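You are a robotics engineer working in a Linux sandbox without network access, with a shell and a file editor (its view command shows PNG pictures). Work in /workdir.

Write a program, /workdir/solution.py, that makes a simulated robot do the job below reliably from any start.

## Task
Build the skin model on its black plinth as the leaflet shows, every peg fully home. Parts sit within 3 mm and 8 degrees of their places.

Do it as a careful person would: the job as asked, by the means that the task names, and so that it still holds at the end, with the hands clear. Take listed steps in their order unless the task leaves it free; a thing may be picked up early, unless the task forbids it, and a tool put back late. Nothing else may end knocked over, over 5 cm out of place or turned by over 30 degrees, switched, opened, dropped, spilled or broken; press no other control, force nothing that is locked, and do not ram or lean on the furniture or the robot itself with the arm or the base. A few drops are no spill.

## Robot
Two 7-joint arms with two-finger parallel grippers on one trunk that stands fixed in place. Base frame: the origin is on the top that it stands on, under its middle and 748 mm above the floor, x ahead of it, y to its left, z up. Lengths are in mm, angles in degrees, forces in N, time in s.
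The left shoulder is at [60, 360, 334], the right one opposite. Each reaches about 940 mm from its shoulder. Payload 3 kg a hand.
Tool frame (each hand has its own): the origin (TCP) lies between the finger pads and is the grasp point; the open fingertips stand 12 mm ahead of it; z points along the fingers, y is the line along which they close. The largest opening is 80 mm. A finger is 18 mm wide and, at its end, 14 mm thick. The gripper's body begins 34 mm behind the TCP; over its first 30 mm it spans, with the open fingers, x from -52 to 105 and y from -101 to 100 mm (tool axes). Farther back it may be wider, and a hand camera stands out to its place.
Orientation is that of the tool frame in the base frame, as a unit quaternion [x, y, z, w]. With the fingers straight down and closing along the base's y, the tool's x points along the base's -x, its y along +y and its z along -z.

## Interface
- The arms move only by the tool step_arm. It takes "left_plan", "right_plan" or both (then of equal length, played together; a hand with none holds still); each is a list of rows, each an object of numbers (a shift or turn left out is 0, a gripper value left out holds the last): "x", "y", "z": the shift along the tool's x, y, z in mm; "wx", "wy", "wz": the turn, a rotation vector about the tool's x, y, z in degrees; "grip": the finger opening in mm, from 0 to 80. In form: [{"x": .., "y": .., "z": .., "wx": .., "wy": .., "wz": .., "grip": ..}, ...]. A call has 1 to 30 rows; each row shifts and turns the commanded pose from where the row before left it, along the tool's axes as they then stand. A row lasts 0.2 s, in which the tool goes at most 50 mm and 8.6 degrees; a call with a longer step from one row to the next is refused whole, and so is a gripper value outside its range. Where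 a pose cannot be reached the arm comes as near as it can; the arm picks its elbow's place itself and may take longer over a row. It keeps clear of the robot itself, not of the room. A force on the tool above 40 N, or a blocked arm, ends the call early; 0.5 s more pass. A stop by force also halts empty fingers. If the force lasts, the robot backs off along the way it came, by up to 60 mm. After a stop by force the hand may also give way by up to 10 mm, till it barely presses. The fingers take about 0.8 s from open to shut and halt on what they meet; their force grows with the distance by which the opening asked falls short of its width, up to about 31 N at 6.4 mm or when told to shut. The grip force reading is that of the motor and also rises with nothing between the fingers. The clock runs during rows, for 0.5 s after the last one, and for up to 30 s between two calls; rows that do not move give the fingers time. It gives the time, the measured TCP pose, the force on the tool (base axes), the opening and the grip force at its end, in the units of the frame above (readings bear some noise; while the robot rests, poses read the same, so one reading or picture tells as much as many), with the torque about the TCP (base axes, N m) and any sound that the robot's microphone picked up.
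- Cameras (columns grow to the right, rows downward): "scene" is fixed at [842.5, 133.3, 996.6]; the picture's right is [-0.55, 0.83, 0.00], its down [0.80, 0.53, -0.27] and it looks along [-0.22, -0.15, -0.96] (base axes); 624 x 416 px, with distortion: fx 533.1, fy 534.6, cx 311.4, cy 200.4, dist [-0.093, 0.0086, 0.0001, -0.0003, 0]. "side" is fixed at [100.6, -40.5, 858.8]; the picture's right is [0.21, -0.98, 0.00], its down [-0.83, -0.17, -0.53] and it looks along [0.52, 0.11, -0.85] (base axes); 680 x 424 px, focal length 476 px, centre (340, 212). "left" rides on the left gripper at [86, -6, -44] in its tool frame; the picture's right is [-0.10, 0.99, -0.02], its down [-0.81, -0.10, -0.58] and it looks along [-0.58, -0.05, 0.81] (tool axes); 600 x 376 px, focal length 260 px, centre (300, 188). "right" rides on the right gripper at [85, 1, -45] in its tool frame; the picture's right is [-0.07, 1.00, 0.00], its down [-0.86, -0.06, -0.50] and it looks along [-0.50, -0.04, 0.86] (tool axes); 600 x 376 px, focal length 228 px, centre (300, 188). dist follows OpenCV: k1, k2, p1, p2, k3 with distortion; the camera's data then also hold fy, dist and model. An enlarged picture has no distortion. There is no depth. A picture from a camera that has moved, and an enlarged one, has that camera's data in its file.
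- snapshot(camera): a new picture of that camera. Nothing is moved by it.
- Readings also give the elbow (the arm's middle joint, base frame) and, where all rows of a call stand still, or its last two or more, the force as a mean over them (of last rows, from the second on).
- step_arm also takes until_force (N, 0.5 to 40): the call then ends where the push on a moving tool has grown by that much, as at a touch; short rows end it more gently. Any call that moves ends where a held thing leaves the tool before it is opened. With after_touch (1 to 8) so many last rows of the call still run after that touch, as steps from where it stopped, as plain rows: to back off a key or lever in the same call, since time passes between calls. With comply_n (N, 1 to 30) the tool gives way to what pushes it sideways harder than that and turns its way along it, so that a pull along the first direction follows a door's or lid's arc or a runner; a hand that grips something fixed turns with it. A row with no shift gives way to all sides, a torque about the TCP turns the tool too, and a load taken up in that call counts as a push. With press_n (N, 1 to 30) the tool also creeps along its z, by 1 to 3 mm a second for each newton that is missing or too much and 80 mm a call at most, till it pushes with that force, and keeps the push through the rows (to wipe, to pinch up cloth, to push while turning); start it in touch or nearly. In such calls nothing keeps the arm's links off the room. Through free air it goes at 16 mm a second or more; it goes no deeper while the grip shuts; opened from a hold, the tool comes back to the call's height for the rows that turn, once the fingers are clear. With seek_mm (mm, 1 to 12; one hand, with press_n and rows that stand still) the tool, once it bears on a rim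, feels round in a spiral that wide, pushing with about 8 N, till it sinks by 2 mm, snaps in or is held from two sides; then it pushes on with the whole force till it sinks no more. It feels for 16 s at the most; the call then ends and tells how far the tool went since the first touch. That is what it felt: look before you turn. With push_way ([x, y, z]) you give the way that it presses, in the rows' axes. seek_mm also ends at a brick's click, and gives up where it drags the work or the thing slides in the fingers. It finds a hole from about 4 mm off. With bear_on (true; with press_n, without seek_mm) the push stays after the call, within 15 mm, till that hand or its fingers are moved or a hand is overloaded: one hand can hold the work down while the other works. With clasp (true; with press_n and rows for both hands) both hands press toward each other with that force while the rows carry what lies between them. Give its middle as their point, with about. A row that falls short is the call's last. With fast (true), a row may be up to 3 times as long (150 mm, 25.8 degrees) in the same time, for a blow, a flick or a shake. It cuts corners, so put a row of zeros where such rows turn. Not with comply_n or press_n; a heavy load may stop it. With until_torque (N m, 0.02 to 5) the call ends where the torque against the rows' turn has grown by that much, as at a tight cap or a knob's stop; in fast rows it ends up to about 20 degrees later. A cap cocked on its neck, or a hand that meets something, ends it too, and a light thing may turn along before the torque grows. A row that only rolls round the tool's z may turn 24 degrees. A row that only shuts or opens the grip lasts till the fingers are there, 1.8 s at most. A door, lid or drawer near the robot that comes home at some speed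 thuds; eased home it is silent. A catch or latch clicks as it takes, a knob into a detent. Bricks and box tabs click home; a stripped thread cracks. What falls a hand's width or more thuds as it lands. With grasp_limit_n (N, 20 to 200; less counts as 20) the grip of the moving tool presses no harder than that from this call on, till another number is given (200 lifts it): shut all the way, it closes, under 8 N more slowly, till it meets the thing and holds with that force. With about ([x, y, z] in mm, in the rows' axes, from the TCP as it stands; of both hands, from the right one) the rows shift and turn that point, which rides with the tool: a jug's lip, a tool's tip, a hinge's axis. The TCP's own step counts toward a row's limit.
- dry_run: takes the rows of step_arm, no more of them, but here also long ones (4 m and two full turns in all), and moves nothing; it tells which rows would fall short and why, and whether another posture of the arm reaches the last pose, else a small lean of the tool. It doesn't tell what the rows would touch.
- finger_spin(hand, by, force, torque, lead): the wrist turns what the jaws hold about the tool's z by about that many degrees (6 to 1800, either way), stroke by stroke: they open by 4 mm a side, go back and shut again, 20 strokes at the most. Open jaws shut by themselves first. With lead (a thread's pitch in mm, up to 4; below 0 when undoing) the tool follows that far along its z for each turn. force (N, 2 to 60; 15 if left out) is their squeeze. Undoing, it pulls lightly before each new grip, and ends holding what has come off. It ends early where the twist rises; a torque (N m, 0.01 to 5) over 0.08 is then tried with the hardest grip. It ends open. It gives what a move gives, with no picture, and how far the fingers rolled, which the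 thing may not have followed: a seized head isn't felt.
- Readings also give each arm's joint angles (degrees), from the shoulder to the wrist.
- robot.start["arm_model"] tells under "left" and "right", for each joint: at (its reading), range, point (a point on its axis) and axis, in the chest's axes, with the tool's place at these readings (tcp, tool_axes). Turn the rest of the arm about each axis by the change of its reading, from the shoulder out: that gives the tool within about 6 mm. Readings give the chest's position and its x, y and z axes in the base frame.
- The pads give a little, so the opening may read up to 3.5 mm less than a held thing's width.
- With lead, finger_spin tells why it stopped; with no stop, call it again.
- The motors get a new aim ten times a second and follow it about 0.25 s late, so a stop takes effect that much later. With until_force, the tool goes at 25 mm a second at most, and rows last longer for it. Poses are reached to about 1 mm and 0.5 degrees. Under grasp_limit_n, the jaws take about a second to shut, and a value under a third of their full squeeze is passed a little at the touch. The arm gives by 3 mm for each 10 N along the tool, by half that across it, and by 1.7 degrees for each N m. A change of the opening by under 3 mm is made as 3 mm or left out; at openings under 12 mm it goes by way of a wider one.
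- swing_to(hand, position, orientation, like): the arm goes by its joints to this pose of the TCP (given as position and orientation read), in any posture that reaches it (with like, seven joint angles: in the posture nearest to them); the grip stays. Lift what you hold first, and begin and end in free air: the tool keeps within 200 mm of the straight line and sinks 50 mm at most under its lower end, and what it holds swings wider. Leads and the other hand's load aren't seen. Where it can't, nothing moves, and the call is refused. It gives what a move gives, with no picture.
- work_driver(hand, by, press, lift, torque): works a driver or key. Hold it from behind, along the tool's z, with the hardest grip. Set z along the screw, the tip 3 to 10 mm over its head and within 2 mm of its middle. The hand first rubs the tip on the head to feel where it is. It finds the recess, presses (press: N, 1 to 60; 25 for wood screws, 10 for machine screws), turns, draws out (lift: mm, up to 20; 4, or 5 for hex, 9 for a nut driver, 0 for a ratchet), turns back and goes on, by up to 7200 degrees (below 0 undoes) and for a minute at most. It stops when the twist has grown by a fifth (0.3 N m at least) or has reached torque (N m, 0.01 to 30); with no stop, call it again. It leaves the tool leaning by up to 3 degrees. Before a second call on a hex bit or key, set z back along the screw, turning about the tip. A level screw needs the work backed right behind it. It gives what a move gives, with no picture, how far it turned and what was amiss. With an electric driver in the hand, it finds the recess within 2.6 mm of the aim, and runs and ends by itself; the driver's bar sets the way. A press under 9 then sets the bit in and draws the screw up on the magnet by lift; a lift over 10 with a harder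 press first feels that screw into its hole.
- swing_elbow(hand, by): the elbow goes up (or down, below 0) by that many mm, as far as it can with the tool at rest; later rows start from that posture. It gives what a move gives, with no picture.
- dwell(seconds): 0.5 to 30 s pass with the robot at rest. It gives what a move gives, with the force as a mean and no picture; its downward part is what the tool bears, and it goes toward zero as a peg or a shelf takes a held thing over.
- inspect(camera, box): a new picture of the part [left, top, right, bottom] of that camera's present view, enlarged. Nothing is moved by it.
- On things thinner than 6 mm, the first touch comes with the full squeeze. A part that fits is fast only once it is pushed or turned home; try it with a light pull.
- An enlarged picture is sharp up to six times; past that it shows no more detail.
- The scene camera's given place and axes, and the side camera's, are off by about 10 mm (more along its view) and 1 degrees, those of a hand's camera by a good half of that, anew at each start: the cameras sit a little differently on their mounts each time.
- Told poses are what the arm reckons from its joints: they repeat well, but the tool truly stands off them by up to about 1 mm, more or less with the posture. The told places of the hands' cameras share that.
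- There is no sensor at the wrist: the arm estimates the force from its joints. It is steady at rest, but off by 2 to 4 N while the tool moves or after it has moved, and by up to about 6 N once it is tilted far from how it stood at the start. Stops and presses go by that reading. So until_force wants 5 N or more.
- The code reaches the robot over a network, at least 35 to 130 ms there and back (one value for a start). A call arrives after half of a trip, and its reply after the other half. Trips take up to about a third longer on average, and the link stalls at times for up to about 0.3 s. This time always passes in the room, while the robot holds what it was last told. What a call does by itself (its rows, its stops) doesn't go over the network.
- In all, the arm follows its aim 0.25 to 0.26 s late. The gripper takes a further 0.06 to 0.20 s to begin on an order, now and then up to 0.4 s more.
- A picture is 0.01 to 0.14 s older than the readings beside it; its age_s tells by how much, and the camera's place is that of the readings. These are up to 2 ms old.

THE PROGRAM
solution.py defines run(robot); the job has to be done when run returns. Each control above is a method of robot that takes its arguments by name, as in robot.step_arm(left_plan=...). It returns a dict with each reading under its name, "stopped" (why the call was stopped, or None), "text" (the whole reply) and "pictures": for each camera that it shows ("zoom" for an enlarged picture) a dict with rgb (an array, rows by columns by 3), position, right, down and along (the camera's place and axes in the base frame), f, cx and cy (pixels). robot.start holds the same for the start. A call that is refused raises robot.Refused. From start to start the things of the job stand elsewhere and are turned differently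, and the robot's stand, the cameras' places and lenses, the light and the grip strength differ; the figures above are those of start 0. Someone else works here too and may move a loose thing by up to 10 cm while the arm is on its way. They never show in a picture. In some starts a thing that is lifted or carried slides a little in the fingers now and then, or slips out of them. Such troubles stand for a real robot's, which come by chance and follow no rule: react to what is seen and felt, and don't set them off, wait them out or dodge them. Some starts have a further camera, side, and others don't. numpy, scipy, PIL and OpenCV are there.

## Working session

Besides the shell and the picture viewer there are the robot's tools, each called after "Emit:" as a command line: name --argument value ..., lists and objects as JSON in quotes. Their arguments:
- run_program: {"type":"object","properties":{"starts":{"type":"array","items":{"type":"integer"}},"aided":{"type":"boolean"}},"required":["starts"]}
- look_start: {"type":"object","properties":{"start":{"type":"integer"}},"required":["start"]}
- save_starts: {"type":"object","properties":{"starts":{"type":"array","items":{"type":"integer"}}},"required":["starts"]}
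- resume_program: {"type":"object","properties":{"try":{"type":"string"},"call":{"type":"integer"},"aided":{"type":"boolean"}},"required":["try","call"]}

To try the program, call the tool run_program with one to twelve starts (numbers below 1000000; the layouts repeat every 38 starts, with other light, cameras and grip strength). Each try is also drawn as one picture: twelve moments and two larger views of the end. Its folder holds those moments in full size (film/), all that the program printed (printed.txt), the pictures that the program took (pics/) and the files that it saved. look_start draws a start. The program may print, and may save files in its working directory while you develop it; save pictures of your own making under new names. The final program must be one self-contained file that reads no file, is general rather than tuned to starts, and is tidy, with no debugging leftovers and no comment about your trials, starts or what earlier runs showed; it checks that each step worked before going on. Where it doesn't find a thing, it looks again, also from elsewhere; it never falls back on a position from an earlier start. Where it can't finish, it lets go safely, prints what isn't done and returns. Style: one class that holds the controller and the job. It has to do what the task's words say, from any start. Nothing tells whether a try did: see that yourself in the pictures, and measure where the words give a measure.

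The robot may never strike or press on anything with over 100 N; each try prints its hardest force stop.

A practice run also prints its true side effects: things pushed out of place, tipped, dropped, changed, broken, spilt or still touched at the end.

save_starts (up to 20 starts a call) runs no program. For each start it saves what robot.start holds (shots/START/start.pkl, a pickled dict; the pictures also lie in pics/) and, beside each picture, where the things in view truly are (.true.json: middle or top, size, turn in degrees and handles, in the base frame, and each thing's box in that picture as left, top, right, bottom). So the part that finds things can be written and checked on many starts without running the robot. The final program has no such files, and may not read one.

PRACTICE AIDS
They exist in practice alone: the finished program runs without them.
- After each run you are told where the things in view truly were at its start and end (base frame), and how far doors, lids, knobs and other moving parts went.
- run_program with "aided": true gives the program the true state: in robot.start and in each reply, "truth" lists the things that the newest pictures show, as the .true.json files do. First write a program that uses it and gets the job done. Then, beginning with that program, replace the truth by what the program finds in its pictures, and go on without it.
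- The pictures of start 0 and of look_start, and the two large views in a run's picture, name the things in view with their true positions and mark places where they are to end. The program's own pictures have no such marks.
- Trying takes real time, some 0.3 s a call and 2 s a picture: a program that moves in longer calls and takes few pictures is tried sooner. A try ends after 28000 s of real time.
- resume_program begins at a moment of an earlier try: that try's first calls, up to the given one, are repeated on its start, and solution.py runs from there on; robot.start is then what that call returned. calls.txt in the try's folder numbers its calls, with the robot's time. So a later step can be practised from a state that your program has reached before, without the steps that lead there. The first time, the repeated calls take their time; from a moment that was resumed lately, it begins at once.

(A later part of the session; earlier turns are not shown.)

```bash
cd /workdir && cat src/40_class.py src/50_seeing.py
```

```text
# ---------------------------------------------------------------- the job

SWING_HEIGHT = 250      # over the table, for the lowest point of a hand that swings
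CARRY_ROOM = {name: 20 if name in LAYERS else 14 for name in PARTS}     # kept between a load and all else
HANDOVER_ROOM = 70      # from which a hand reaches for what the other holds
PITCHES = (0, 12, -12, 25, -25, 45, -45, -52, -60, 62, 70, -75, 78, 90, -90)
ROUNDS = 10             # of looking over the table and building on
PARKING = {hand: frame((400, 540 * SIDE[hand], 330)) @ fingers_down(0) for hand in HANDS}
# The left camera's places when it surveys the table, with the hand's yaw and pitch; the right mirrors them.
SURVEY = [((430, 380, 320), 0, 18), ((570, 400, 300), 10, 40), ((520, 570, 330), -90, -5), ((710, 380, 320), -150, 8),
          ((720, 130, 320), -170, 10), ((540, 150, 340), -90, 25), ((360, 130, 350), 0, -20), ((520, 60, 320), 45, 5)]


class Setback(Exception):
    """A step did not go as planned."""


class SkinModelBuilder:
    def __init__(self, robot):
        self.robot = robot
        self.state = dict(robot.start)
        self.rng = np.random.default_rng(0)
        chest = frame(self.state['chest position'], np.array(self.state['chest axes']).T)
        self.arms = {hand: read_arm(robot.start['arm_model'][hand], chest) for hand in HANDS}
        self.parked = {hand: gripper(PARKING[hand], 80) + limb(arm, postures(arm, [PARKING[hand]])[0])
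                       for hand, arm in self.arms.items()}
        self.cameras, self.cast = {}, {}    # enlarged pictures have a colour cast of their own
        for hand in HANDS:
            plain = robot.snapshot(camera=hand)['pictures'][hand]
            self.cameras[hand] = read_camera(plain)
            (left, top), (right, bottom) = (self.cameras[hand].size * [[1], [7]] // 8).tolist()
            enlarged = robot.inspect(camera=hand, box=[left, top, right, bottom])['pictures']['zoom']
            self.cast[hand] = np.mean(enlarged['rgb'], (0, 1)) / np.mean(plain['rgb'][top:bottom, left:right], (0, 1))
        self.mounts = {hand: inverse(self.tool(hand)) @ self.cameras[hand].pose for hand in HANDS}
        self.mount_error = {hand: np.eye(4) for hand in HANDS}
        self.white = {hand: np.full(3, 140.0) for hand in HANDS}
        self.scale, self.shapes = 1.0, dict(SHAPES, leaflet=LEAFLET, table=TABLE)
        self.poses = {}
        self.table = self.bare = None       # which grid cells lie on the table, and which of them are free
        self.failures = []                  # the hands' stations in steps that went wrong
        self.load = None                    # the part being held: its name, the hand and its pose in the tool

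    def tool(self, hand):
        return frame(self.state[hand + '_position'], Rotation.from_quat(self.state[hand + '_orientation']).as_matrix())

    def gap(self, hand):
        return self.state[hand + '_finger_gap']

    def joints(self, hand):
        return np.array(self.state[hand + '_joint angles'], float)

    def body(self, hand):
        return gripper(self.tool(hand), self.gap(hand)) + limb(self.arms[hand], self.joints(hand))[FOREARM]

    def thing(self, name):
        return [(self.shapes[name], self.poses[name])]

    def things(self, *but):
        return [(self.shapes[name], pose) for name, pose in self.poses.items() if name not in but]

    def middle(self, name):
        return apply(self.poses[name], self.shapes[name].middle)

    def table_height(self):
        return self.poses['table'][2, 3]

    def inland(self):
        """For each grid cell, how far it lies from the table's edge."""
        return ndimage.distance_transform_edt(self.table) * CELL

    def seat(self, name):
        part = PARTS[name]
        return Record(host=part.host, pose=frame(np.multiply(part.seat, self.scale)), entry=part.entry * self.scale)

    def holder_seats(self, name):
        return [Record(host='holders', pose=frame(np.multiply((x, y, 2), self.scale)), entry=(z - 2) * self.scale)
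                for x, y, z in PARTS[name].spares[::-1]]

    def is_seated(self, name, seat, slack=1.8):
        offset = inverse(self.poses[seat.host] @ seat.pose) @ self.poses[name]
        corners = self.shapes[name].corners
        sole = apply(offset, corners[corners[:, 2] < 0.1])
        straight = PARTS[name].round or min(separation(twin, offset)[1] for twin in PARTS[name].twins) < 6
        return straight and offset[2, 2] > 0.993 and np.hypot(*offset[:2, 3]) < 4.5 and sole[:, 2].max() < slack

    def is_built(self, name):
        """Whether a part is home in the model; true as well for all that is no part."""
        return name not in PARTS or name in self.poses and self.is_built(PARTS[name].host) and self.is_seated(name, self.seat(name))

    def unbuilt(self):
        return [name for name in PARTS if not self.is_built(name)]

    # ------------------------------------------------------------ measuring in pictures

    def camera_at(self, hand, tool):
        """The hand's camera as it stands with the tool at this pose."""
        return Record(**dict(vars(self.cameras[hand]), pose=tool @ self.mounts[hand] @ self.mount_error[hand]))

    def look(self, hand, points=None):
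        """Takes a picture: the whole view, or the part of it that shows these points."""
        if points is None:
            return self.as_view(hand, self.robot.snapshot(camera=hand)['pictures'][hand])
        camera = self.camera_at(hand, self.tool(hand))
        pixels = np.clip(project(camera, points)[0], 0, camera.size)
        half = camera.size / 2 * np.clip(((np.ptp(pixels, axis=0) + 20) / camera.size).max(), 1 / 6, 1)
        centre = np.clip((pixels.min(0) + pixels.max(0)) / 2, half, camera.size - half)
        corners = np.r_[centre - half, centre + half].round().astype(int).tolist()
        return self.as_view(hand, self.robot.inspect(camera=hand, box=corners)['pictures']['zoom'], self.cast[hand])

    def as_view(self, hand, picture, cast=1):
        view = read_camera(picture)
        view.pose = view.pose @ self.mount_error[hand]
        view.hand, view.rgb = hand, np.ascontiguousarray(picture['rgb'], np.uint8)
        view.screens = gripper(self.tool(hand), self.gap(hand)) + self.body(OTHER[hand])
        develop(view, self.white[hand] * cast)
        return view

    def rescale(self, scale):
        self.scale = scale
        self.shapes.update({name: scaled(shape, scale) for name, shape in SHAPES.items()})

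    def edges_of(self, view, name, span):
        return match_edges(view, name, self.shapes[name], self.poses[name], self.things(name, 'board', 'table'), span)

    def fit(self, views, loose, spans, fixed=(), shake=0.01, calibrate=False):
        """Moves things so that their edges meet those in the views, seeking ever less widely.

        `loose` gives each thing's uncertainty: (mm, degrees), or six values and the frame that they
        hold in.  `fixed` things only steady the views, each of which may be off by `shake` mm.
        With `calibrate`, the cameras' mounts and the kit's scale are fitted as well.
        """
        spreads, axes = [], {}
        for name, spread in loose.items():
            own_frame = np.ndim(spread[1]) == 2
            axes[name] = spread[1] if own_frame else frame(self.middle(name))
            spreads.append(spread[0] if own_frame else np.repeat(spread, 3))
        spreads += [np.repeat([shake, shake / 6], 3)] * len(views)
        spreads += [np.repeat([8, 1] if calibrate else [1e-4, 1e-5], 3)] * 2
        spreads = (np.array(spreads) * np.repeat([1, np.pi / 180], 3)).ravel()
        spreads = np.r_[spreads, [0.3] * 2 * len(views), 0.05 if calibrate else 1e-7]
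        slots = {key: slice(6 * i, 6 * i + 6) for i, key in enumerate([*loose, *range(len(views)), *HANDS])}
        moved = np.zeros(len(spreads))

        for span in spans:
            rows, matches = [], []
            for (i, view), name in itertools.product(enumerate(views), [*loose, *fixed]):
                match = self.edges_of(view, name, span if name in loose else min(span, 3))
                if match is not None:
                    row = np.zeros((len(match.points), len(spreads)))
                    if name in loose:
                        row[:, slots[name]] = effect(match, axes[name])
                        row[:, -2 * i - 2] = match.rim      # its size in a picture says little of its distance
                        row[:, -2 * i - 3] = ((match.points - self.middle(name)) * match.across).sum(1) * 2 / self.shapes[name].radius
                    row[:, slots[i]] = row[:, slots[view.hand]] = -effect(match, view.pose)
                    row[:, -1] = ((match.points - self.poses[name][:3, 3]) * match.across).sum(1)
                    rows.append(row * spreads)
                    matches.append((match.offset, match.strength, np.hypot(0.15, 0.4 * match.pixel)))
            if not rows:
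                return
            rows, (offset, strength, noise) = np.vstack(rows), np.hstack(matches)
            noise, step = np.hypot(noise, span / 5), np.zeros(len(spreads))
            for slack in (3, 2, 1.3, 1.3):
                weight = 0.25 * strength / noise ** 2 / (1 + ((offset - rows @ step) / (slack * noise)) ** 2) ** 2
                step = np.linalg.solve((rows.T * weight) @ rows + np.eye(len(step)), rows.T @ (weight * offset) - moved)
            moved += step
            change = {key: nudged(np.eye(4), (step * spreads)[slot], np.zeros(3)) for key, slot in slots.items()}
            for name in loose:
                self.poses[name] = axes[name] @ change[name] @ inverse(axes[name]) @ self.poses[name]
            for i, view in enumerate(views):
                view.pose = view.pose @ change[view.hand] @ change[i]
            if calibrate:
                self.mount_error = {hand: self.mount_error[hand] @ change[hand] for hand in HANDS}
                self.rescale(self.scale * (1 + step[-1] * spreads[-1]))

    def snap(self, views, name, spread, axes, span):
        """Moves a part to wherever within `span` mm its edges meet the most of those in the views.
        `spread` is its uncertainty along and about the given axes."""
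        matches = [match for match in (self.edges_of(view, name, span) for view in views) if match]
        if not matches:
            return
        spread = np.array(spread) * np.repeat([1, np.pi / 180], 3)
        effects = np.vstack([effect(match, axes) * spread / match.stride[:, None] for match in matches])
        some = self.rng.permutation(len(effects))[:900]
        effects, profiles = effects[some], np.vstack([match.profile for match in matches])[some]
        stride, results = np.median(np.concatenate([match.stride for match in matches])), []
        for start in range(4):
            step = self.rng.normal(size=6) * 0.5 * bool(start)
            for blur in (span / 5, span / 10, 0.6):
                table = ndimage.gaussian_filter1d(profiles, max(blur / stride, 0.8), axis=1, mode='constant')
                for way in np.vstack([np.eye(6), unit(self.rng.normal(size=(8, 6)) ** 3), np.eye(6)]):
                    steps = step + np.outer(np.r_[0, self.rng.normal(size=12) / 6, self.rng.uniform(-2, 2, 24)], way)
                    columns = np.clip(steps @ effects.T + PROFILE + 1.5, 0, 2 * PROFILE + 2).astype(int)
                    merits = table[np.arange(len(table)), columns].sum(1) * (1 - 0.004 * (steps ** 2).sum(1))
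                    step = steps[merits.argmax()]
            results.append((merits.max(), step))
        step = max(results, key=lambda result: result[0])[1] * spread
        self.poses[name] = axes @ nudged(np.eye(4), step, np.zeros(3)) @ inverse(axes) @ self.poses[name]

    def evidence(self, views, name):
        """How many of a thing's edge points the views should show, the share of them that they do
        show, and the share of its surface that has its colour."""
        found, coloured = [[]], [[]]
        for view in views:
            match = self.edges_of(view, name, 1.5)
            if match is not None:
                found.append(match.strength * np.exp(-(match.offset / np.hypot(0.6, 0.7 * match.pixel)) ** 4))
                inner = apply(self.poses[name], self.shapes[name].inner)
                inner = inner[in_sight(view, inner, self.things(name, 'board', 'table'))]
                if len(inner) and name in COLOURS:
                    coloured.append(sample(colour_mask(view, name), project(view, inner)[0]) / 255)
        found, coloured = np.concatenate(found), np.concatenate(coloured)
        return Record(count=len(found), edges=found.sum() / (len(found) + 3), colour=coloured.sum() / (len(coloured) + 1))

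    # ------------------------------------------------------------ finding things

    def find_board(self, views):
        """Balances the colours on the table, finds board and plinth and calibrates on them."""
        bare = box(np.arange(350, 650, 15), np.r_[-600:-380:15, 390:610:15], (0,))
        for hand in HANDS:
            own = [view for view in views if view.hand == hand]
            shades = [sample(view.rgb, project(view, bare)[0])[in_sight(view, bare, [])] for view in own]
            self.white[hand] = np.median(np.vstack(shades), axis=0)
            for view in own:
                develop(view, self.white[hand])
        blue = ndimage.binary_opening(agreement(views, 'board', [3])[0] > 0.45, iterations=2)
        labels, count = ndimage.label(ndimage.binary_dilation(blue, iterations=12))
        if not count:
            raise Setback('the board is not to be seen')
        blue &= labels == np.bincount(labels[blue]).argmax()
        centre, size, yaw = cv2.minAreaRect(grid_points(np.argwhere(blue), 0)[:, :2].astype(np.float32))
        self.rescale(np.clip(max(size) / 660, 0.88, 1.1))
        board = frame((*centre, 3)) @ turn('z', (yaw + 90 * (size[0] < size[1])) % 180)
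        self.poses.update(board=board)
        self.fit(views, {'board': ((20, 20, 10, 0.3, 0.3, 3), board)}, (20, 14, 10, 7), calibrate=True)
        board = self.poses['board']
        self.poses.update(holders=board, plinth=board @ frame((0, -40 * self.scale, 0)))
        self.calibrate(views, ('board', 'holders', 'plinth'), (9, 7, 5, 3, 2, 1))
        if min(self.evidence(views, name).edges for name in ('holders', 'plinth')) < 0.4:
            raise Setback('the plinth is not to be seen')

    def calibrate(self, views, names, spans):
        level = ((5, 5, 5, 0.1, 0.1, 2), self.poses['plinth'])
        loose = {name: level if name in ('board', 'holders', 'plinth') else (3, 3) for name in names}
        self.fit(views, loose, spans, calibrate=True)
        self.poses['table'] = frame((0, 0, self.poses['plinth'][2, 3] + self.shapes['board'].low[2]))

    def follow_board(self, views):
        """Locates board and plinth anew, as both may slide; what is built goes with the plinth."""
        riders = {name: inverse(self.poses['plinth']) @ self.poses[name] for name in PARTS if self.is_built(name)}
        loose = {name: ((7, 7, 0.05, 0.01, 0.01, 2), frame(self.middle(name))) for name in ('board', 'holders', 'plinth')}
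        for name, (spread, axes) in loose.items():
            self.snap(views, name, spread, axes, 14)
        self.fit(views, loose, (2, 1), shake=0.6)
        self.poses.update({name: self.poses['plinth'] @ pose for name, pose in riders.items()})

    def find_leaflet(self, views):
        """Finds the leaflet, which leans behind the board, so as to keep clear of it."""
        points = triangulated_features(views) - (0, 0, self.table_height())
        behind = apply(inverse(self.poses['board']), points)[:, 1] > 130
        points = points[behind & (points[:, 0] > 40) & (abs(points[:, 2] - 140) < 125) & (abs(points[:, 1]) < 450)]
        best = (20, None)
        for yaw in np.arange(-35, 35, 0.5):
            x, y, z = apply(turn('z', -yaw), points).T
            foot = x + z * 150 / 266
            on_sheet = abs(foot - np.median(foot)) < 3 if len(foot) else foot
            if on_sheet.sum() > best[0]:
                place = np.median(foot[on_sheet]), np.percentile(y[on_sheet], (0.5, 99.5)).mean(), self.table_height()
                best = on_sheet.sum(), turn('z', yaw) @ frame(place)
        if best[1] is None:
            raise Setback('the leaflet is not to be seen')
        self.poses['leaflet'] = best[1]

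    def map_table(self, views):
        """Marks the table's extent, and the cells on it that are bare."""
        bare = sum(agreement(views, name, [self.table_height() + 3])[0] for name in ('table', 'board')) > 0.55
        labels, _ = ndimage.label(ndimage.binary_closing(ndimage.binary_opening(bare, iterations=3), iterations=5))
        cells = np.argwhere(labels == np.bincount(labels[labels > 0]).argmax())[:, ::-1].astype(np.int32)
        self.table = cv2.fillConvexPoly(np.zeros(bare.shape, np.uint8), cv2.convexHull(cells), 1) > 0
        self.bare = self.table & ndimage.binary_closing(bare, iterations=1)

    def colour_volume(self, views, name):
        """Where over the table the views agree on the part's colour, outside all known things."""
        heights = np.arange(GRID_ORIGIN[2], 125, CELL)
        volume = agreement(views, name, heights, self.table) ** 2
        volume *= ndimage.binary_dilation(self.table, iterations=4)
        cells = np.argwhere(volume > 0.12)
        points = cells[:, ::-1] * CELL + GRID_ORIGIN
        for other in set(self.poses) - {name}:
            shape, local = self.shapes[other], apply(inverse(self.poses[other]), points)
            margin = {'leaflet': 6, 'board': 0, 'table': -1}.get(other, 1.5)
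            near = np.flatnonzero(((local > shape.low - 6) & (local < shape.high + 6)).all(1))
            for chunk in np.array_split(near, len(near) // 20000 + 1):
                volume[tuple(cells[chunk[depth_outside(shape, local[chunk]) < margin]].T)] = 0
        return volume

    def guess_by_colour(self, volume, shape, rest):
        """Merits, middles and rotations near `rest` with which the shape would fill the coloured space."""
        probes = np.vstack([shape.inner, shape.halo]) - shape.middle
        signs = np.r_[np.full(len(shape.inner), 1 / len(shape.inner)), np.full(len(shape.halo), -1 / len(shape.halo))]

        def climb(guess, shift, lean, spin):
            steps = self.rng.normal(size=(70, 6)) * np.r_[shift, shift, shift / 2, np.radians([lean, lean, spin])]
            steps[:, :3] += np.outer(self.rng.normal(size=70) * shift * shape.radius / 30, guess[2][:, shape.size.argmax()])
            steps[0] = 0
            places, rotations = guess[1] + steps[:, :3], Rotation.from_rotvec(steps[:, 3:]).as_matrix() @ guess[2]
            points = probes @ np.swapaxes(rotations, 1, 2) + places[:, None]
            fill = ndimage.map_coordinates(volume, ((points - GRID_ORIGIN) / CELL).T[::-1], order=1).T @ signs
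            return fill.max(), places[fill.argmax()], rotations[fill.argmax()]

        *sides, height = np.ptp(apply(rest, shape.corners), axis=0) / CELL
        mass = ndimage.uniform_filter(volume ** 2, (int(height), *[int(max(sides) / 2) + 2] * 2), mode='constant')
        heap = ndimage.gaussian_filter(mass.max(0), max(sides) / 5)
        peaks = np.argwhere((heap == ndimage.maximum_filter(heap, 9)) & (heap > max(0.02 * heap.max(), 1e-4)))
        for y, x in sorted(peaks, key=lambda cell: -heap[tuple(cell)])[:10]:
            level = np.average(np.arange(len(volume)), weights=mass[:, y, x] ** 2 + 1e-12)
            place = np.array([x, y, level]) * CELL + GRID_ORIGIN
            starts = [climb((0, place, (turn('z', yaw) @ rest)[:3, :3]), max(sides) / 6 + 2, 3, 8) for yaw in range(0, 360, 20)]
            for guess in sorted(starts, key=lambda g: -g[0])[:3]:
                for size in (6, 5, 4, 4, 3, 3, 2, 2, 1.5, 1):
                    guess = climb(guess, size, *[min(size * 70 / shape.radius, 10)] * 2)
                yield guess

    def guess_by_outline(self, views, volume, rest):
        """The same for the nerve ending, whose colour hardly differs from the table's."""
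        bulb = NERVE_OUTLINE[NERVE_OUTLINE[:, 1].argmax(), 0] * self.scale
        places = np.argwhere(volume > 0.5)[:, ::-1] * CELL + GRID_ORIGIN
        lying = rest[2, 2] < 0.5
        places = places[abs(places[:, 2] - self.table_height() - (17 if lying else 50)) < 19]
        for yaw in range(0, 360, 15 if lying else 360):
            rotation = (turn('z', yaw) @ rest)[:3, :3]
            some = places[self.rng.random(len(places)) < (0.4 if lying else 1)]
            merits = outline_match(views, NERVE_OUTLINE * self.scale - (bulb, 0), some, rotation[:, 2])
            for i in np.argsort(-merits)[:20 if lying else 300]:
                yield merits[i], some[i] + rotation @ (self.shapes['nerve'].middle - (0, 0, bulb)), rotation

    def likely_poses(self, views, name):
        """Distinct poses that a part may have: those in the holes that take it, then a few for each way it can rest."""
        seats = [self.seat(name), *self.holder_seats(name)]
        yield [self.poses[seat.host] @ seat.pose for seat in seats if self.is_built(seat.host)]
        shape, volume = self.shapes[name], self.colour_volume(views, name)
        for rest in PARTS[name].rests:
            guesses = self.guess_by_outline(views, volume, rest) if name == 'nerve' else self.guess_by_colour(volume, shape, rest)
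            guesses, poses = sorted(guesses, key=lambda guess: -guess[0]), []
            for merit, place, rotation in guesses:
                pose = frame(place, rotation) @ frame(-shape.middle)
                apart = (depth_outside(shape, apply(inverse(other) @ pose, shape.corners)).max() for other in poses)
                if merit > 0.4 * guesses[0][0] and len(poses) < 8 and min(apart, default=99) > 3 + shape.radius / 8:
                    poses.append(pose)
            yield poses

    def credibility(self, views, name, colourless=0.35):
        """How well the views bear out a part's pose, from 0 to 1; `colourless` is the most that edges alone earn."""
        seen = self.evidence(views, name)
        return seen.edges * min(1, seen.colour + colourless) * min(1, seen.count / 80)

    def trails_on(self, views, name):
        """How clearly a part's colour goes on past its ends, as that of a lead would, from 0 to 1."""
        shape, offsets = self.shapes[name], [np.arange(-6, 7, 1.5)] * 3
        offsets[shape.size.argmax()] = np.array([-1, 1]) * (shape.size.max() / 2 + 12)
        points = apply(self.poses[name], shape.middle + box(*offsets))
        seen = [in_sight(view, points, self.things()) for view in views]
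        coloured = [sample(colour_mask(view, name), project(view, points)[0]) / 255 for view in views]
        return (np.multiply(seen, coloured).sum(0) / (np.sum(seen, axis=0) + 0.5)).max() ** 2

    def could_rest(self, name):
        """Whether a part's pose lets it lie on something, without sinking in or standing on its tip."""
        pose, others = self.poses[name], self.things(name, 'leaflet')
        inner = apply(pose, self.shapes[name].inner)
        buried = sum(depth_outside(other, apply(inverse(place), inner)) < -1.5 for other, place in others)
        on_tip = pose[2, 2] < -0.9 and bool(PARTS[name].spares)
        sunk = np.mean(buried > 0) > 0.6 or height_range(self.thing(name))[0] < self.table_height() - 4
        return clearance(self.thing(name), others) < 4 and not sunk and not on_tip

    def pin_down(self, views, name):
        """Fits a part whose pose is known only roughly."""
        shape, size = self.shapes[name], self.shapes[name].size
        spread = np.r_[2 + size / 14, np.minimum(700 / np.sqrt(size @ size - size ** 2), 14)]
        for span in (spread[:3].max() + 3, 6):
            self.snap(views, name, spread, self.poses[name] @ frame(shape.middle), span)
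        self.fit(views, {name: (3, 5)}, (2, 1.5, 1))

    def turn_right_way(self, views, name):
        """Of the poses that give a part nearly the same outline, takes the one whose details show."""
        centre, found = frame((0, 0, PARTS[name].height * self.scale / 2)), self.poses[name]
        options = []
        for flip in [None] + PARTS[name].flips:
            if flip is not None:
                self.poses[name] = squared(found, centre[:3, 3]) @ centre @ flip @ inverse(centre)
                self.pin_down(views, name)
            seen = self.evidence(views, name)
            options.append((self.could_rest(name), (seen.edges - 0.45) * seen.count, self.poses[name]))
        self.poses[name] = max(options, key=lambda option: option[:2])[2]

    def detect(self, views, name):
        """Seeks a part anywhere in the views; tells whether it was found."""
        best = (0.4, None)
        for guesses in self.likely_poses(views, name):
            fitted = []
            for guess in guesses:
                self.poses[name] = guess
                self.pin_down(views, name)
                fitted.append((self.credibility(views, name), self.poses[name]))
            for merit, pose in sorted(fitted, key=lambda option: -option[0])[:3]:
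                if merit > max(0.25, best[0] - 0.2):
                    self.poses[name] = pose
                    self.turn_right_way(views, name)
                    merit = self.credibility(views, name) * (1 - 0.5 * self.trails_on(views, name))
                    option = merit * self.could_rest(name), self.poses[name]
                    best = max(best, option, key=lambda option: option[0])
            if best[0] > 0.7:
                break
        self.poses.pop(name, None)
        if best[1] is not None:
            self.poses[name] = best[1]
        return name in self.poses
```

```bash
cd /workdir && cat src/60_moving.py src/70_planning.py
```

```text
    # ------------------------------------------------------------ moving

    def command(self, control, **arguments):
        """Runs one control and keeps its readings; tells whether it ran to its end."""
        try:
            reply = control(**arguments)
        except self.robot.Refused as refusal:
            raise Setback(f'a move was refused: {refusal}') from refusal
        self.state.update(reply)
        if self.load:
            name, hand = self.load.name, self.load.hand
            self.poses[name] = self.tool(hand) @ self.load.pose
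            if self.gap(hand) < 1.5 or 'left the tool' in (reply['stopped'] or ''):
                self.load = None
                del self.poses[name]
                raise Setback(f'the {PARTS[name].title} slipped out of the fingers')
        return not reply['stopped']

    def play(self, hand, rows, **options):
        return all(self.command(self.robot.step_arm, **{hand + '_plan': rows[i:i + 30]}, **options)
                   for i in range(0, len(rows), 30))

    def set_grip(self, hand, opening):
        if abs(self.gap(hand) - opening) > 2:
            self.play(hand, [{'grip': float(min(opening, 80))}])

    def rows(self, hand, poses):
        poses = [self.tool(hand), *poses]
        steps = [inverse(a) @ b for a, b in zip(poses, poses[1:])]
        steps = [np.r_[step[:3, 3], np.degrees(rotation_between(UPRIGHT, step))].tolist() for step in steps]
        return [dict(zip(('x', 'y', 'z', 'wx', 'wy', 'wz'), step)) for step in steps]

    def move(self, hand, *targets, pace=40, **options):
        """Moves the tool in straight lines through the targets; tells whether nothing stopped it."""
        poses = [pose for a, b in zip([self.tool(hand), *targets], targets) for pose in between(a, b, pace)]
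        return self.play(hand, self.rows(hand, poses), **options)

    def go(self, hand, *targets, **options):
        """A move that has to arrive."""
        if not self.move(hand, *targets, **options):
            raise Setback(f'the {hand} hand met something on its way')
        distance, angle = separation(self.tool(hand), targets[-1])
        if distance > 12 or angle > 5:
            raise Setback(f'the {hand} hand fell short of its aim')

    def settle(self, hand, target):
        """Closes in on a pose near by until it is met exactly."""
        self.go(hand, target, until_force=12)
        for _ in range(5):
            distance, angle = separation(self.tool(hand), raised(target, 0.7 * (self.tool(hand) - target)[2, 3]))
            if distance < 0.4 and angle < 0.25:
                break
            tool = self.tool(hand)
            self.move(hand, nudged(tool, 0.65 * np.r_[(target - tool)[:3, 3], rotation_between(tool, target)], tool[:3, 3]))

    def overhead(self, tool, height=SWING_HEIGHT):
        """The pose lifted until all of the gripper is that high over the table."""
        floor = self.table_height() if 'table' in self.poses else 0
        return raised(tool, max(0, floor + height - height_range(gripper(tool, 80))[0]))

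    def rise(self, hand):
        """Takes a hand straight up as far as it goes, and then aside if the other arm is in its way."""
        target = self.overhead(self.tool(hand))
        if target[2, 3] > self.tool(hand)[2, 3] + 15:
            self.move(hand, raised(self.tool(hand), 5), raised(self.tool(hand), 15), target)
        if target[2, 3] > self.tool(hand)[2, 3] + 15:
            away = unit((self.tool(hand) - self.tool(OTHER[hand]))[:3, 3] * (1, 1, 0))
            self.move(hand, frame(50 * away) @ target, until_force=10)
        if target[2, 3] > self.tool(hand)[2, 3] + 15 and clearance(self.body(hand), self.things(), 60) < 60:
            raise Setback(f'the {hand} hand does not come clear')

    def swing(self, hand, tool, joints=None):
        """Takes an empty hand, high over everything, to above this pose."""
        self.rise(hand)
        tool, arm = self.overhead(tool), self.arms[hand]
        if max(separation(self.tool(hand), tool)) > 3:
            like = postures(arm, [tool]) if joints is None else reach(arm, [tool], [joints])
            if not self.command(self.robot.swing_to, hand=hand, position=tool[:3, 3].tolist(), like=like[0][0].tolist(),
                                orientation=Rotation.from_matrix(tool[:3, :3]).as_quat().tolist()):
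                raise Setback(f'the {hand} arm was stopped in a swing')

    def park(self, hand):
        self.swing(hand, PARKING[hand])
        self.set_grip(hand, 80)

    def lower(self, hand, target):
        """Goes straight down: briskly over all things, then feeling its way."""
        top = self.overhead(target, 150)
        if target[2, 3] + 5 < top[2, 3] < self.tool(hand)[2, 3]:
            self.go(hand, top, pace=30)
        self.go(hand, target, until_force=10)

    def routes(self, target):
        """Ways for the loaded hand to the target, just clear over all things.  The first bend so as to
        keep the load low and away from the table's edge."""
        hand, name, inland = self.load.hand, self.load.name, self.inland()
        ground = np.maximum(skyline(self.things(name), CARRY_ROOM[name]), self.table_height() + 26)
        bodies = gripper(UPRIGHT, self.gap(hand)) + [(self.shapes[name], self.load.pose)]
        skin = np.vstack([apply(pose, shape.skin) for shape, pose in bodies])

        def bent(line, bend):
            poses, bows = line.copy(), np.arange(1, len(bend) + 1)
            poses[:, :2, 3] += np.sin(np.outer(np.linspace(0, np.pi, len(line)), bows)) / bows @ bend
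            points = skin @ np.swapaxes(poses[:, :3, :3], 1, 2) + poses[:, None, :3, 3]
            heights = poses[:, 2, 3] + (look_up(ground, points) - points[..., 2]).max(1)
            heights[[0, -1]] = np.maximum(heights, line[:, 2, 3])[[0, -1]]
            heights = np.minimum(np.maximum.accumulate(heights), np.maximum.accumulate(heights[::-1])[::-1])
            poses[:, 2, 3] = ndimage.maximum_filter1d(heights, 3)
            places = (np.array([line[0], *poses, target]) @ self.load.pose @ frame(self.shapes[name].middle))[:, :3, 3]
            risk = 0.12 + np.exp(-look_up(inland, places) / (1.5 * np.maximum(places[:, 2] - self.table_height(), 1)))
            return Record(cost=np.linalg.norm(np.diff(places, axis=0), axis=1) @ (risk[1:] + risk[:-1]), bend=bend, poses=poses)

        for long_way in (False, True):
            line = np.array([self.tool(hand)] + between(self.tool(hand), target, 16, long_way))
            plain = [bent(line, np.array([(x, 0), (0, 0), (0, 0)])) for x in (0, 60, -60, 120)]
            best = min(plain, key=lambda route: route.cost)
            for size in np.linspace(70, 5, 250):
                best = min(best, bent(line, best.bend + self.rng.normal(size=(3, 2)) * size), key=lambda route: route.cost)
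            yield from (route.poses for route in [best, *plain])

    def can_follow(self, hand, route):
        """Whether an arm can go along a route and leave upward from its end."""
        arm = self.arms[hand]
        for joints, margin in follow(arm, self.joints(hand), [*route, *between(route[-1], self.overhead(route[-1]), 40)]):
            if margin < 2 or clearance(limb(arm, joints)[WRIST], self.things(), 0) < -5:
                return False
        rows = self.rows(hand, route[::-1 - len(route) // 30][::-1])
        return 'would fall short' not in self.robot.dry_run(**{hand + '_plan': rows})['text']

    def carry(self, target):
        """Lifts the load and takes it, clear over all that is on the way, to the tool's target."""
        hand = self.load.hand
        route = next((route for route in self.routes(target) if self.can_follow(hand, route)), None)
        if route is None:
            raise Setback(f'there is no way to carry the {PARTS[self.load.name].title}')
        self.go(hand, raised(self.tool(hand), min(15, route[0][2, 3] - self.tool(hand)[2, 3])), until_force=12)
        self.go(hand, *route)
        if route[-1][2, 3] > target[2, 3] + 1:
            self.go(hand, target, until_force=10)

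    # ------------------------------------------------------------ planning

    def crowding(self, tool, width, world, loose, spares):
        """Rates the room for the gripper, open and shut: a cost, the opening and the loose parts in its way."""
        options = []
        palm_room = {name: clearance([(PALM, tool)], [(self.shapes[name], pose)], 25) for name, pose in world.items()}
        for spare in spares:
            option = Record(tool=tool, opening=min(width + spare, 80), cost=(16 - spare) / 12, in_way=set())
            sweep = [(0, option.opening), (0, width), (14, option.opening), (14, width)][:4 if tool[2, 2] > -0.9 else 2]
            fingers = [finger for lift, gap in sweep for finger in gripper(raised(tool, lift), gap)[1:]]
            for name, pose in world.items():
                finger_room = clearance(fingers, [(self.shapes[name], pose)], 8)
                if finger_room > 1.2 and palm_room[name] > 4:
                    option.cost += 2.5 * (1 / finger_room - 1 / 8) * (name not in ('table', 'board'))
                    option.cost += 16 * (1 / palm_room[name] - 1 / 25)
                else:
                    option.cost += 10 if name in loose else np.inf
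                    option.in_way.add(name)
            options.append(option)
            if option.cost < 0.7:
                break
        return min(options, key=lambda option: option.cost)

    def has_room(self, hand, joints, things):
        """Whether an arm in this posture keeps clear of the things and of the parked other arm."""
        beads = limb(self.arms[hand], joints)
        front = [(PALM, forward(self.arms[hand], joints)[0][0]), *beads[WRIST]]
        return clearance(front[1:], things, 2) >= 2 and clearance(front, self.parked[OTHER[hand]], 50) >= 50

    def stations(self, tools, width, world, loose, spares=(16, 8)):
        """Those of the tool poses that a hand can take up, each with its hand, posture and cost."""
        options = [self.crowding(tool, width, world, loose, spares) for tool in tools]
        options = [Record(**vars(option), index=i) for i, option in enumerate(options) if option.cost < np.inf]
        things, stations = [(self.shapes[name], pose) for name, pose in world.items()], []
        for hand in HANDS if options else ():
            arm = self.arms[hand]
            joints, margins = postures(arm, [option.tool for option in options])
            highs, high_margins = reach(arm, [self.overhead(option.tool) for option in options], joints, 12)
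            for option, posture, high, margin in zip(options, joints, highs, np.minimum(margins, high_margins)):
                if margin > 6 and self.has_room(hand, posture, things) and self.has_room(hand, high, []):
                    cost = option.cost + max(0, 15 / margin - 0.6) + max(0, -SIDE[hand] * option.tool[1, 3]) / 300
                    cost += sum(failed.hand == hand and max(separation(failed.tool, option.tool)) < 28 for failed in self.failures)
                    stations.append(Record(**dict(vars(option), cost=cost), hand=hand, joints=posture))
        return stations

    def is_linked(self, station, tool):
        """Whether an arm gets from its station straight to this pose, turning either way round."""
        ways = (between(station.tool, tool, 40, long_way)[::-3][::-1] for long_way in (False, True))
        return any(all(margin > 3 for _, margin in follow(self.arms[station.hand], station.joints, way)) for way in ways)

    def exact_grips(self, name, pose):
        """Ways to take a part by one of its holds."""
        part, lying = PARTS[name], abs(pose[2, 2]) < 0.8
        if part.round and lying:
            pose = pose @ turn('z', np.degrees(np.arctan2(pose[2, 1], pose[2, 0])))
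        twins = [pose @ twin for twin in part.twins]
        if name == 'oil':
            twins += [twin @ frame((0, 0, part.height * self.scale)) @ turn('x', 180) for twin in twins]
        for (roll, x, z, width), pitch in itertools.product(part.holds, PITCHES):
            grip = frame(np.multiply((x, 0, z), self.scale)) @ fingers_down(roll, pitch)
            level = [twin for twin in twins if abs((twin @ grip)[2, 1]) < (0.2 if part.round else 0.5)]
            level = [twin for twin in level if (twin @ grip)[2, 2] < -0.55]
            by_stud = z - 12 > part.height
            most = 1.5 if by_stud else 13 if lying else min(9, part.height - z + 7)
            for lift in [abs(pitch) / 10] if by_stud else (0, 3, 6, 9, 11, 13):
                if level and lift <= most:
                    tools = [raised(twin @ grip, lift) for twin in level]
                    cost = abs(x) / 15 + abs(pitch) / 18 + lift / 5 + (width != part.holds[0][3]) + 3 * by_stud
                    yield Record(cost=cost, width=width * self.scale, slack=0, twins=level, tools=tools,
                                 grip=inverse(level[0]) @ tools[0], shallow=by_stud or lying and lift > 7)

    def rough_grips(self, name, pose):
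        """Ways to take a part from above, however it is rolled, if only to lay it down elsewhere."""
        shape, size = self.shapes[name], self.shapes[name].size
        for share, sense, lift in itertools.product((0, -0.1, 0.1, -0.2, 0.2, -0.35, 0.35), (1, -1), (0, 3, 6)):
            along = sense * pose[:3, size.argmax()]
            across = unit(np.cross(along, (0, 0, 1)))
            tool = frame(apply(pose, shape.middle) + share * size.max() * along, np.c_[along, across, np.cross(along, across)])
            section = (apply(pose, shape.skin) - tool[:3, 3]) @ tool[:3, :3]
            low, high = np.percentile(section[abs(section[:, 0]) < 9], (0, 100), axis=0)
            depth = min(high[2] - low[2] - 1.5, 20) - lift
            if abs(along[2]) < 0.7 and depth > 2 + lift and abs(share) * size.max() < 60:
                tool = tool @ frame((0, (low[1] + high[1]) / 2, low[2] + depth - 12))
                yield Record(cost=3 + 6 * abs(share) + lift / 3, width=high[1] - low[1], slack=20, twins=[pose], tools=[tool],
                             grip=inverse(squared(pose, shape.middle, tool[:3, 2])) @ tool, shallow=depth < 7 and not lift)

    def grips(self, name, pose, rough):
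        """Ways to hold a part that lies at this pose, the plainest first.  Each has a cost, the width between the
        fingers and its `slack`, the tool's pose on the part, and the part's twin poses with the tool's for each."""
        ways = [*self.exact_grips(name, pose), *(self.rough_grips(name, pose) if rough else ())]
        ways = [way for way in ways if clearance([(PALM, way.tools[0])], [(self.shapes[name], pose)], 3) >= 3]
        return sorted(ways, key=lambda way: way.cost)

    def plan(self, name, seat, world, loose):
        """The best way to take a part from where it lies in this world to the seat, or None."""
        goals = [world[seat.host] @ seat.pose @ twin for twin in PARTS[name].twins]
        others = {other: pose for other, pose in world.items() if other != name}
        arriving = [(self.shapes[name], raised(goals[0], height)) for height in (0, 15, 30)]
        on_seat = {other for other in loose if other in others and clearance(arriving, [(self.shapes[other], others[other])]) < 2}
        best = Record(cost=np.inf)
        for way in self.grips(name, world[name], rough=not seat.entry and world[name][2, 2] < 0.98):
            if way.cost + 0.8 > best.cost or name in LAYERS and seat.entry and way.cost > 4.5:
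                break
            picks = [pick for pick in self.stations(way.tools, way.width, others, loose) if way.cost + pick.cost < best.cost]
            if not picks:
                continue
            places = self.stations([goal @ way.grip for goal in goals], way.width, others, loose)
            pairs = [(way.cost + pick.cost + place.cost + abs(pick.joints - place.joints).max() / 250, pick, place)
                     for pick, place in itertools.product(picks, places) if pick.hand == place.hand]
            for cost, pick, place in sorted(pairs, key=lambda pair: pair[0])[:12]:
                if cost < best.cost and not self.is_linked(pick, place.tool):
                    cost += 4
                if cost < best.cost:
                    best = Record(cost=cost, name=name, pick=pick, place=place, way=way, handover=None,
                                  pose=way.twins[pick.index], in_way=pick.in_way | place.in_way | on_seat,
                                  seat=Record(**dict(vars(seat), pose=seat.pose @ PARTS[name].twins[place.index])))
        return best if best.cost < np.inf else None

    def rehearse(self, world):
        """Goes through the rest of the job in thought; yields each part that would have to be moved first."""
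        world, loose = dict(world), self.unbuilt()
        while loose:
            name = loose.pop(0)
            seat = self.seat(name)
            if name in world:
                plan = self.plan(name, seat, world, loose)
                yield from sorted(plan.in_way) if plan else [name]
            world[name] = world[seat.host] @ seat.pose

    def table_seats(self, name, pose):
        """Free places on the table, well away from the plinth, for a part that lies as at this pose."""
        shape, board = self.shapes[name], self.poses['board']
        attitude = frame(rotation=squared(pose, shape.middle)[:3, :3]) @ frame(-shape.middle)
        low, high = np.percentile(apply(attitude, shape.corners), (0, 100), axis=0)
        sole = box(*(np.arange(a - 10, b + 11, 4) for a, b in zip(low[:2], high[:2])), (0,))
        others, seats = self.things(name, 'board', 'table'), []
        free = self.bare & ndimage.binary_erosion(self.table, iterations=8)
        for x, y, yaw in self.rng.uniform((300, -520, 0), (700, 520, 360), (9000, 3)):
            place = frame((x, y, self.table_height() - low[2])) @ turn('z', yaw)
            cells = ((apply(place, sole) - GRID_ORIGIN) / CELL).T[1::-1]
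            spots, edge = apply(inverse(board) @ place, sole)[:, :2], self.shapes['board'].high[:2]
            on_board = (abs(spots) < edge).all(1)
            if spots[:, 1].min() > -edge[1] and ndimage.map_coordinates(free, cells, order=0).all() and on_board.all() == on_board.any():
                place = raised(place, -self.shapes['board'].low[2] * on_board[0]) @ attitude
                room = clearance([(shape, place)], others, 50)
                tall = clearance([(shape, place)], self.thing('plinth') + self.thing('leaflet'), 170)
                if room > 15 and tall > 40:
                    distance, angle = separation(pose, place)
                    distance += separation(self.poses['plinth'], place)[0]
                    seats.append((distance + angle * (name in LAYERS) - 4 * room - 5 * tall, place))
        taken = []
        for _, place in sorted(seats, key=lambda option: option[0]):
            if len(taken) < 24 and all(max(separation(place, other)) > 30 for other in taken):
                taken.append(place)
                yield Record(host='table', pose=inverse(self.poses['table']) @ place, entry=0)

    def spare_seats(self, name):
        """Places where a part can wait, the handiest first."""
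        part, pose = PARTS[name], self.poses[name]
        yield from self.holder_seats(name)
        if not part.spares:
            yield from self.table_seats(name, frame(self.middle(name)) @ turn('z', np.degrees(np.arctan2(pose[1, 0], pose[0, 0]))))
        if name not in LAYERS and abs(pose[2, 2]) < 0.7:
            yield from self.table_seats(name, pose)

    def meeting(self, name, ends):
        """Where both hands can hold a layer at once: each one's tool pose and posture, or None.
        `ends` are the ways and stations by which it is picked up and set down."""
        things, y = self.things(name), self.middle(name)[1]
        grips = {station.hand: way.grip for way, station in ends}
        bodies = [(PALM, grip @ frame((0, 0, back))) for grip in grips.values() for back in (0, -HANDOVER_ROOM)]
        options = []
        for side, yaw, roll in itertools.product((200, 80), range(0, 360, 30), (45, -45, 90, -90)):
            place = frame((520, np.clip(y, -side, side), self.table_height() + 90)) @ turn('z', yaw) @ turn('x', roll)
            if all((place @ grip)[2, 2] < 0.05 for grip in grips.values()):
                while clearance([(shape, place @ pose) for shape, pose in bodies + [(self.shapes[name], UPRIGHT)]], things, 40) < 40:
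                    place = raised(place, 15)
                stands, least = {}, 30
                for hand, grip in grips.items():
                    (joints,), (margin,) = postures(self.arms[hand], [place @ grip])
                    away = place @ grip @ frame((0, 0, -HANDOVER_ROOM))
                    least = min(least, margin, *reach(self.arms[hand], [away, self.overhead(away)], [joints] * 2)[1])
                    stands[hand] = Record(tool=place @ grip, joints=joints, limb=limb(self.arms[hand], joints)[WRIST])
                left, right = (stands[hand].limb for hand in HANDS)
                if least > 10 and clearance(left, right, 50) >= 50 and clearance(left + right, things, 20) >= 20:
                    options.append((place[2, 3] / 10 - least, stands))
        options = (stands for _, stands in sorted(options, key=lambda option: option[0]))
        return next((stands for stands in options if all(self.is_linked(end, stands[end.hand].tool) for _, end in ends)), None)

    def plan_handover(self, name, seat):
        """A way to set a fallen layer upright at the seat by passing it from hand to hand, or None."""
        others, loose = {other: pose for other, pose in self.poses.items() if other != name}, self.unbuilt()
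        ends = []
        for pose, rough in (self.poses[name], True), (self.poses[seat.host] @ seat.pose, False):
            ways = [way for way in self.grips(name, pose, rough) if way.grip[0, 3] * np.sign(way.grip[0, 0]) > 25]
            ends.append([(way, stand) for way in ways for stand in self.stations(way.tools, way.width, others, loose)])
        pairs = sorted(itertools.product(*ends), key=lambda pair: sum(way.cost + stand.cost for way, stand in pair))
        pairs = (((way, pick), (second, place)) for (way, pick), (second, place) in pairs
                 if pick.hand != place.hand and clearance([(PALM, way.grip)], [(PALM, second.grip)], 35) >= 35)
        for (way, pick), (second, place) in itertools.islice(pairs, 12):
            stands = self.meeting(name, [(way, pick), (second, place)])
            if stands:
                return Record(name=name, seat=seat, pose=self.poses[name], way=way, pick=pick, place=place,
                              handover=Record(way=second, stands=stands), in_way=pick.in_way | place.in_way)
        return None

    def plan_aside(self, name):
        """A way to move a part to where it hinders nothing and can be taken when its turn comes."""
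        fallen, fallback = name in LAYERS and self.poses[name][2, 2] < 0.7, None
        for seat in self.spare_seats(name):
            plan = self.plan_handover(name, seat) if fallen else self.plan(name, seat, self.poses, self.unbuilt())
            if plan and (not plan.in_way or not fallback):
                if name not in self.rehearse(dict(self.poses, **{name: self.poses[seat.host] @ seat.pose})):
                    if not plan.in_way:
                        return plan
                    fallback = plan
        return fallback

    def plan_drag(self, name):
        """A way to draw a part along by its top, with shut fingers, to where it has more room; or None."""
        shape, pose, inland = self.shapes[name], self.poses[name], self.inland()
        others = {other: place for other, place in self.poses.items() if other != name}
        spot = apply(pose, shape.corners[shape.corners[:, 1] > shape.high[1] - 0.1].mean(0) * (1, 0, 1))
        spot[2] = look_up(skyline(self.thing(name), 7), spot) - 7
        room = np.minimum(ndimage.distance_transform_edt(skyline(self.things(name), 2) < spot[2] + 20) * CELL, 150)
        ways = [turn('z', angle)[:3, 0] for angle in range(0, 360, 10)]
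        if PARTS[name].round and abs(pose[2, 2]) < 0.7:     # it would roll in any other direction
            ways = [unit(pose[:3, 2] * (sense, sense, 0)) for sense in (1, -1)]
        touch, shifts = clearance([(shape, raised(pose, 6))], self.things(name), 4) - 0.5, []
        for way in ways:
            for shift in np.outer(np.arange(10, 250, 10), way):
                if clearance([(shape, frame(shift) @ raised(pose, 6))], self.things(name), 4) < touch or look_up(inland, spot + shift) < 25:
                    break
                shifts.append((look_up(room, spot + shift) - look_up(room, spot) - np.linalg.norm(shift) / 10, shift))
        tools = [frame(spot) @ fingers_down(yaw, pitch) @ frame((0, 0, -14)) for pitch in (0, 25, -25) for yaw in range(0, 360, 15)]
        starts = self.stations(tools, 0, others, [], spares=[0])
        for gain, shift in sorted(shifts, key=lambda option: -option[0])[:20]:
            for start in sorted(starts, key=lambda start: start.cost + 20 * start.tool[2, 2]) if gain > 3 else ():
                path = between(start.tool, frame(shift) @ start.tool, 12)
                if sum(stand.hand == start.hand for stand in self.stations(path, 0, others, [], spares=[0])) == len(path):
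                    return Record(name=name, start=start, shift=shift)
        return None

    def vantages(self, hand, points, names, eye):
        """Poses and postures, best first, from which a free hand sees how the named things meet
        at these points, and from another side than the given eye."""
        arm, worker = self.arms[hand], self.body(OTHER[hand])
        target, size = points.mean(0), np.ptp(points, axis=0) / 2 + 1
        x, y, _ = eye - target

        def is_free(posture):
            own = gripper(forward(arm, posture)[0][0], 80) + limb(arm, posture)[FOREARM]
            return clearance(own, worker, 55) >= 55 and clearance(own, self.things(), 30) >= 30

        tools, merits = [], []
        for bearing, elevation, distance, pitch in itertools.product(range(0, 360, 15), (20, 32, 46), (300, 380), (0, -15, -30)):
            ray = (turn('z', bearing) @ turn('y', -elevation))[:3, 0]
            tools.append(frame(target + distance * ray) @ fingers_down(bearing + 180, pitch) @ frame(-self.mounts[hand][:3, 3]))
            framed = project(self.camera_at(hand, tools[-1]), points)[2].mean()
            merits.append(1.5 * abs(np.sin(np.radians(bearing) - np.arctan2(y, x))) + framed - elevation / 200 - distance / 1000)
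        joints, margins = postures(arm, tools)
        merits, options = np.array(merits) + np.minimum(margins, 25) / 100, []
        for i in np.argsort(-merits):
            if margins[i] > 8 and len(options) < 30 and is_free(joints[i]):
                camera, shares = self.camera_at(hand, tools[i]), []
                for name in names:
                    camera.screens = []
                    edges = visible_edges(camera, self.shapes[name], self.poses[name], [])[0]
                    edges = edges[(abs(edges - target) < size).all(1)]
                    camera.screens = gripper(tools[i], 80) + worker
                    shares.append(in_sight(camera, edges, self.things(name)).sum() / (len(edges) + 1))
                options.append((merits[i] + min(shares) + np.mean(shares), i))
        for _, i in sorted(options, reverse=True):
            high, margin = reach(arm, [self.overhead(tools[i])], [joints[i]])
            path = np.vstack([np.linspace(self.joints(hand), high[0], 10), np.linspace(high[0], joints[i], 4)])
            if margin[0] > 4 and all(map(is_free, path)):
                yield tools[i], joints[i]
```

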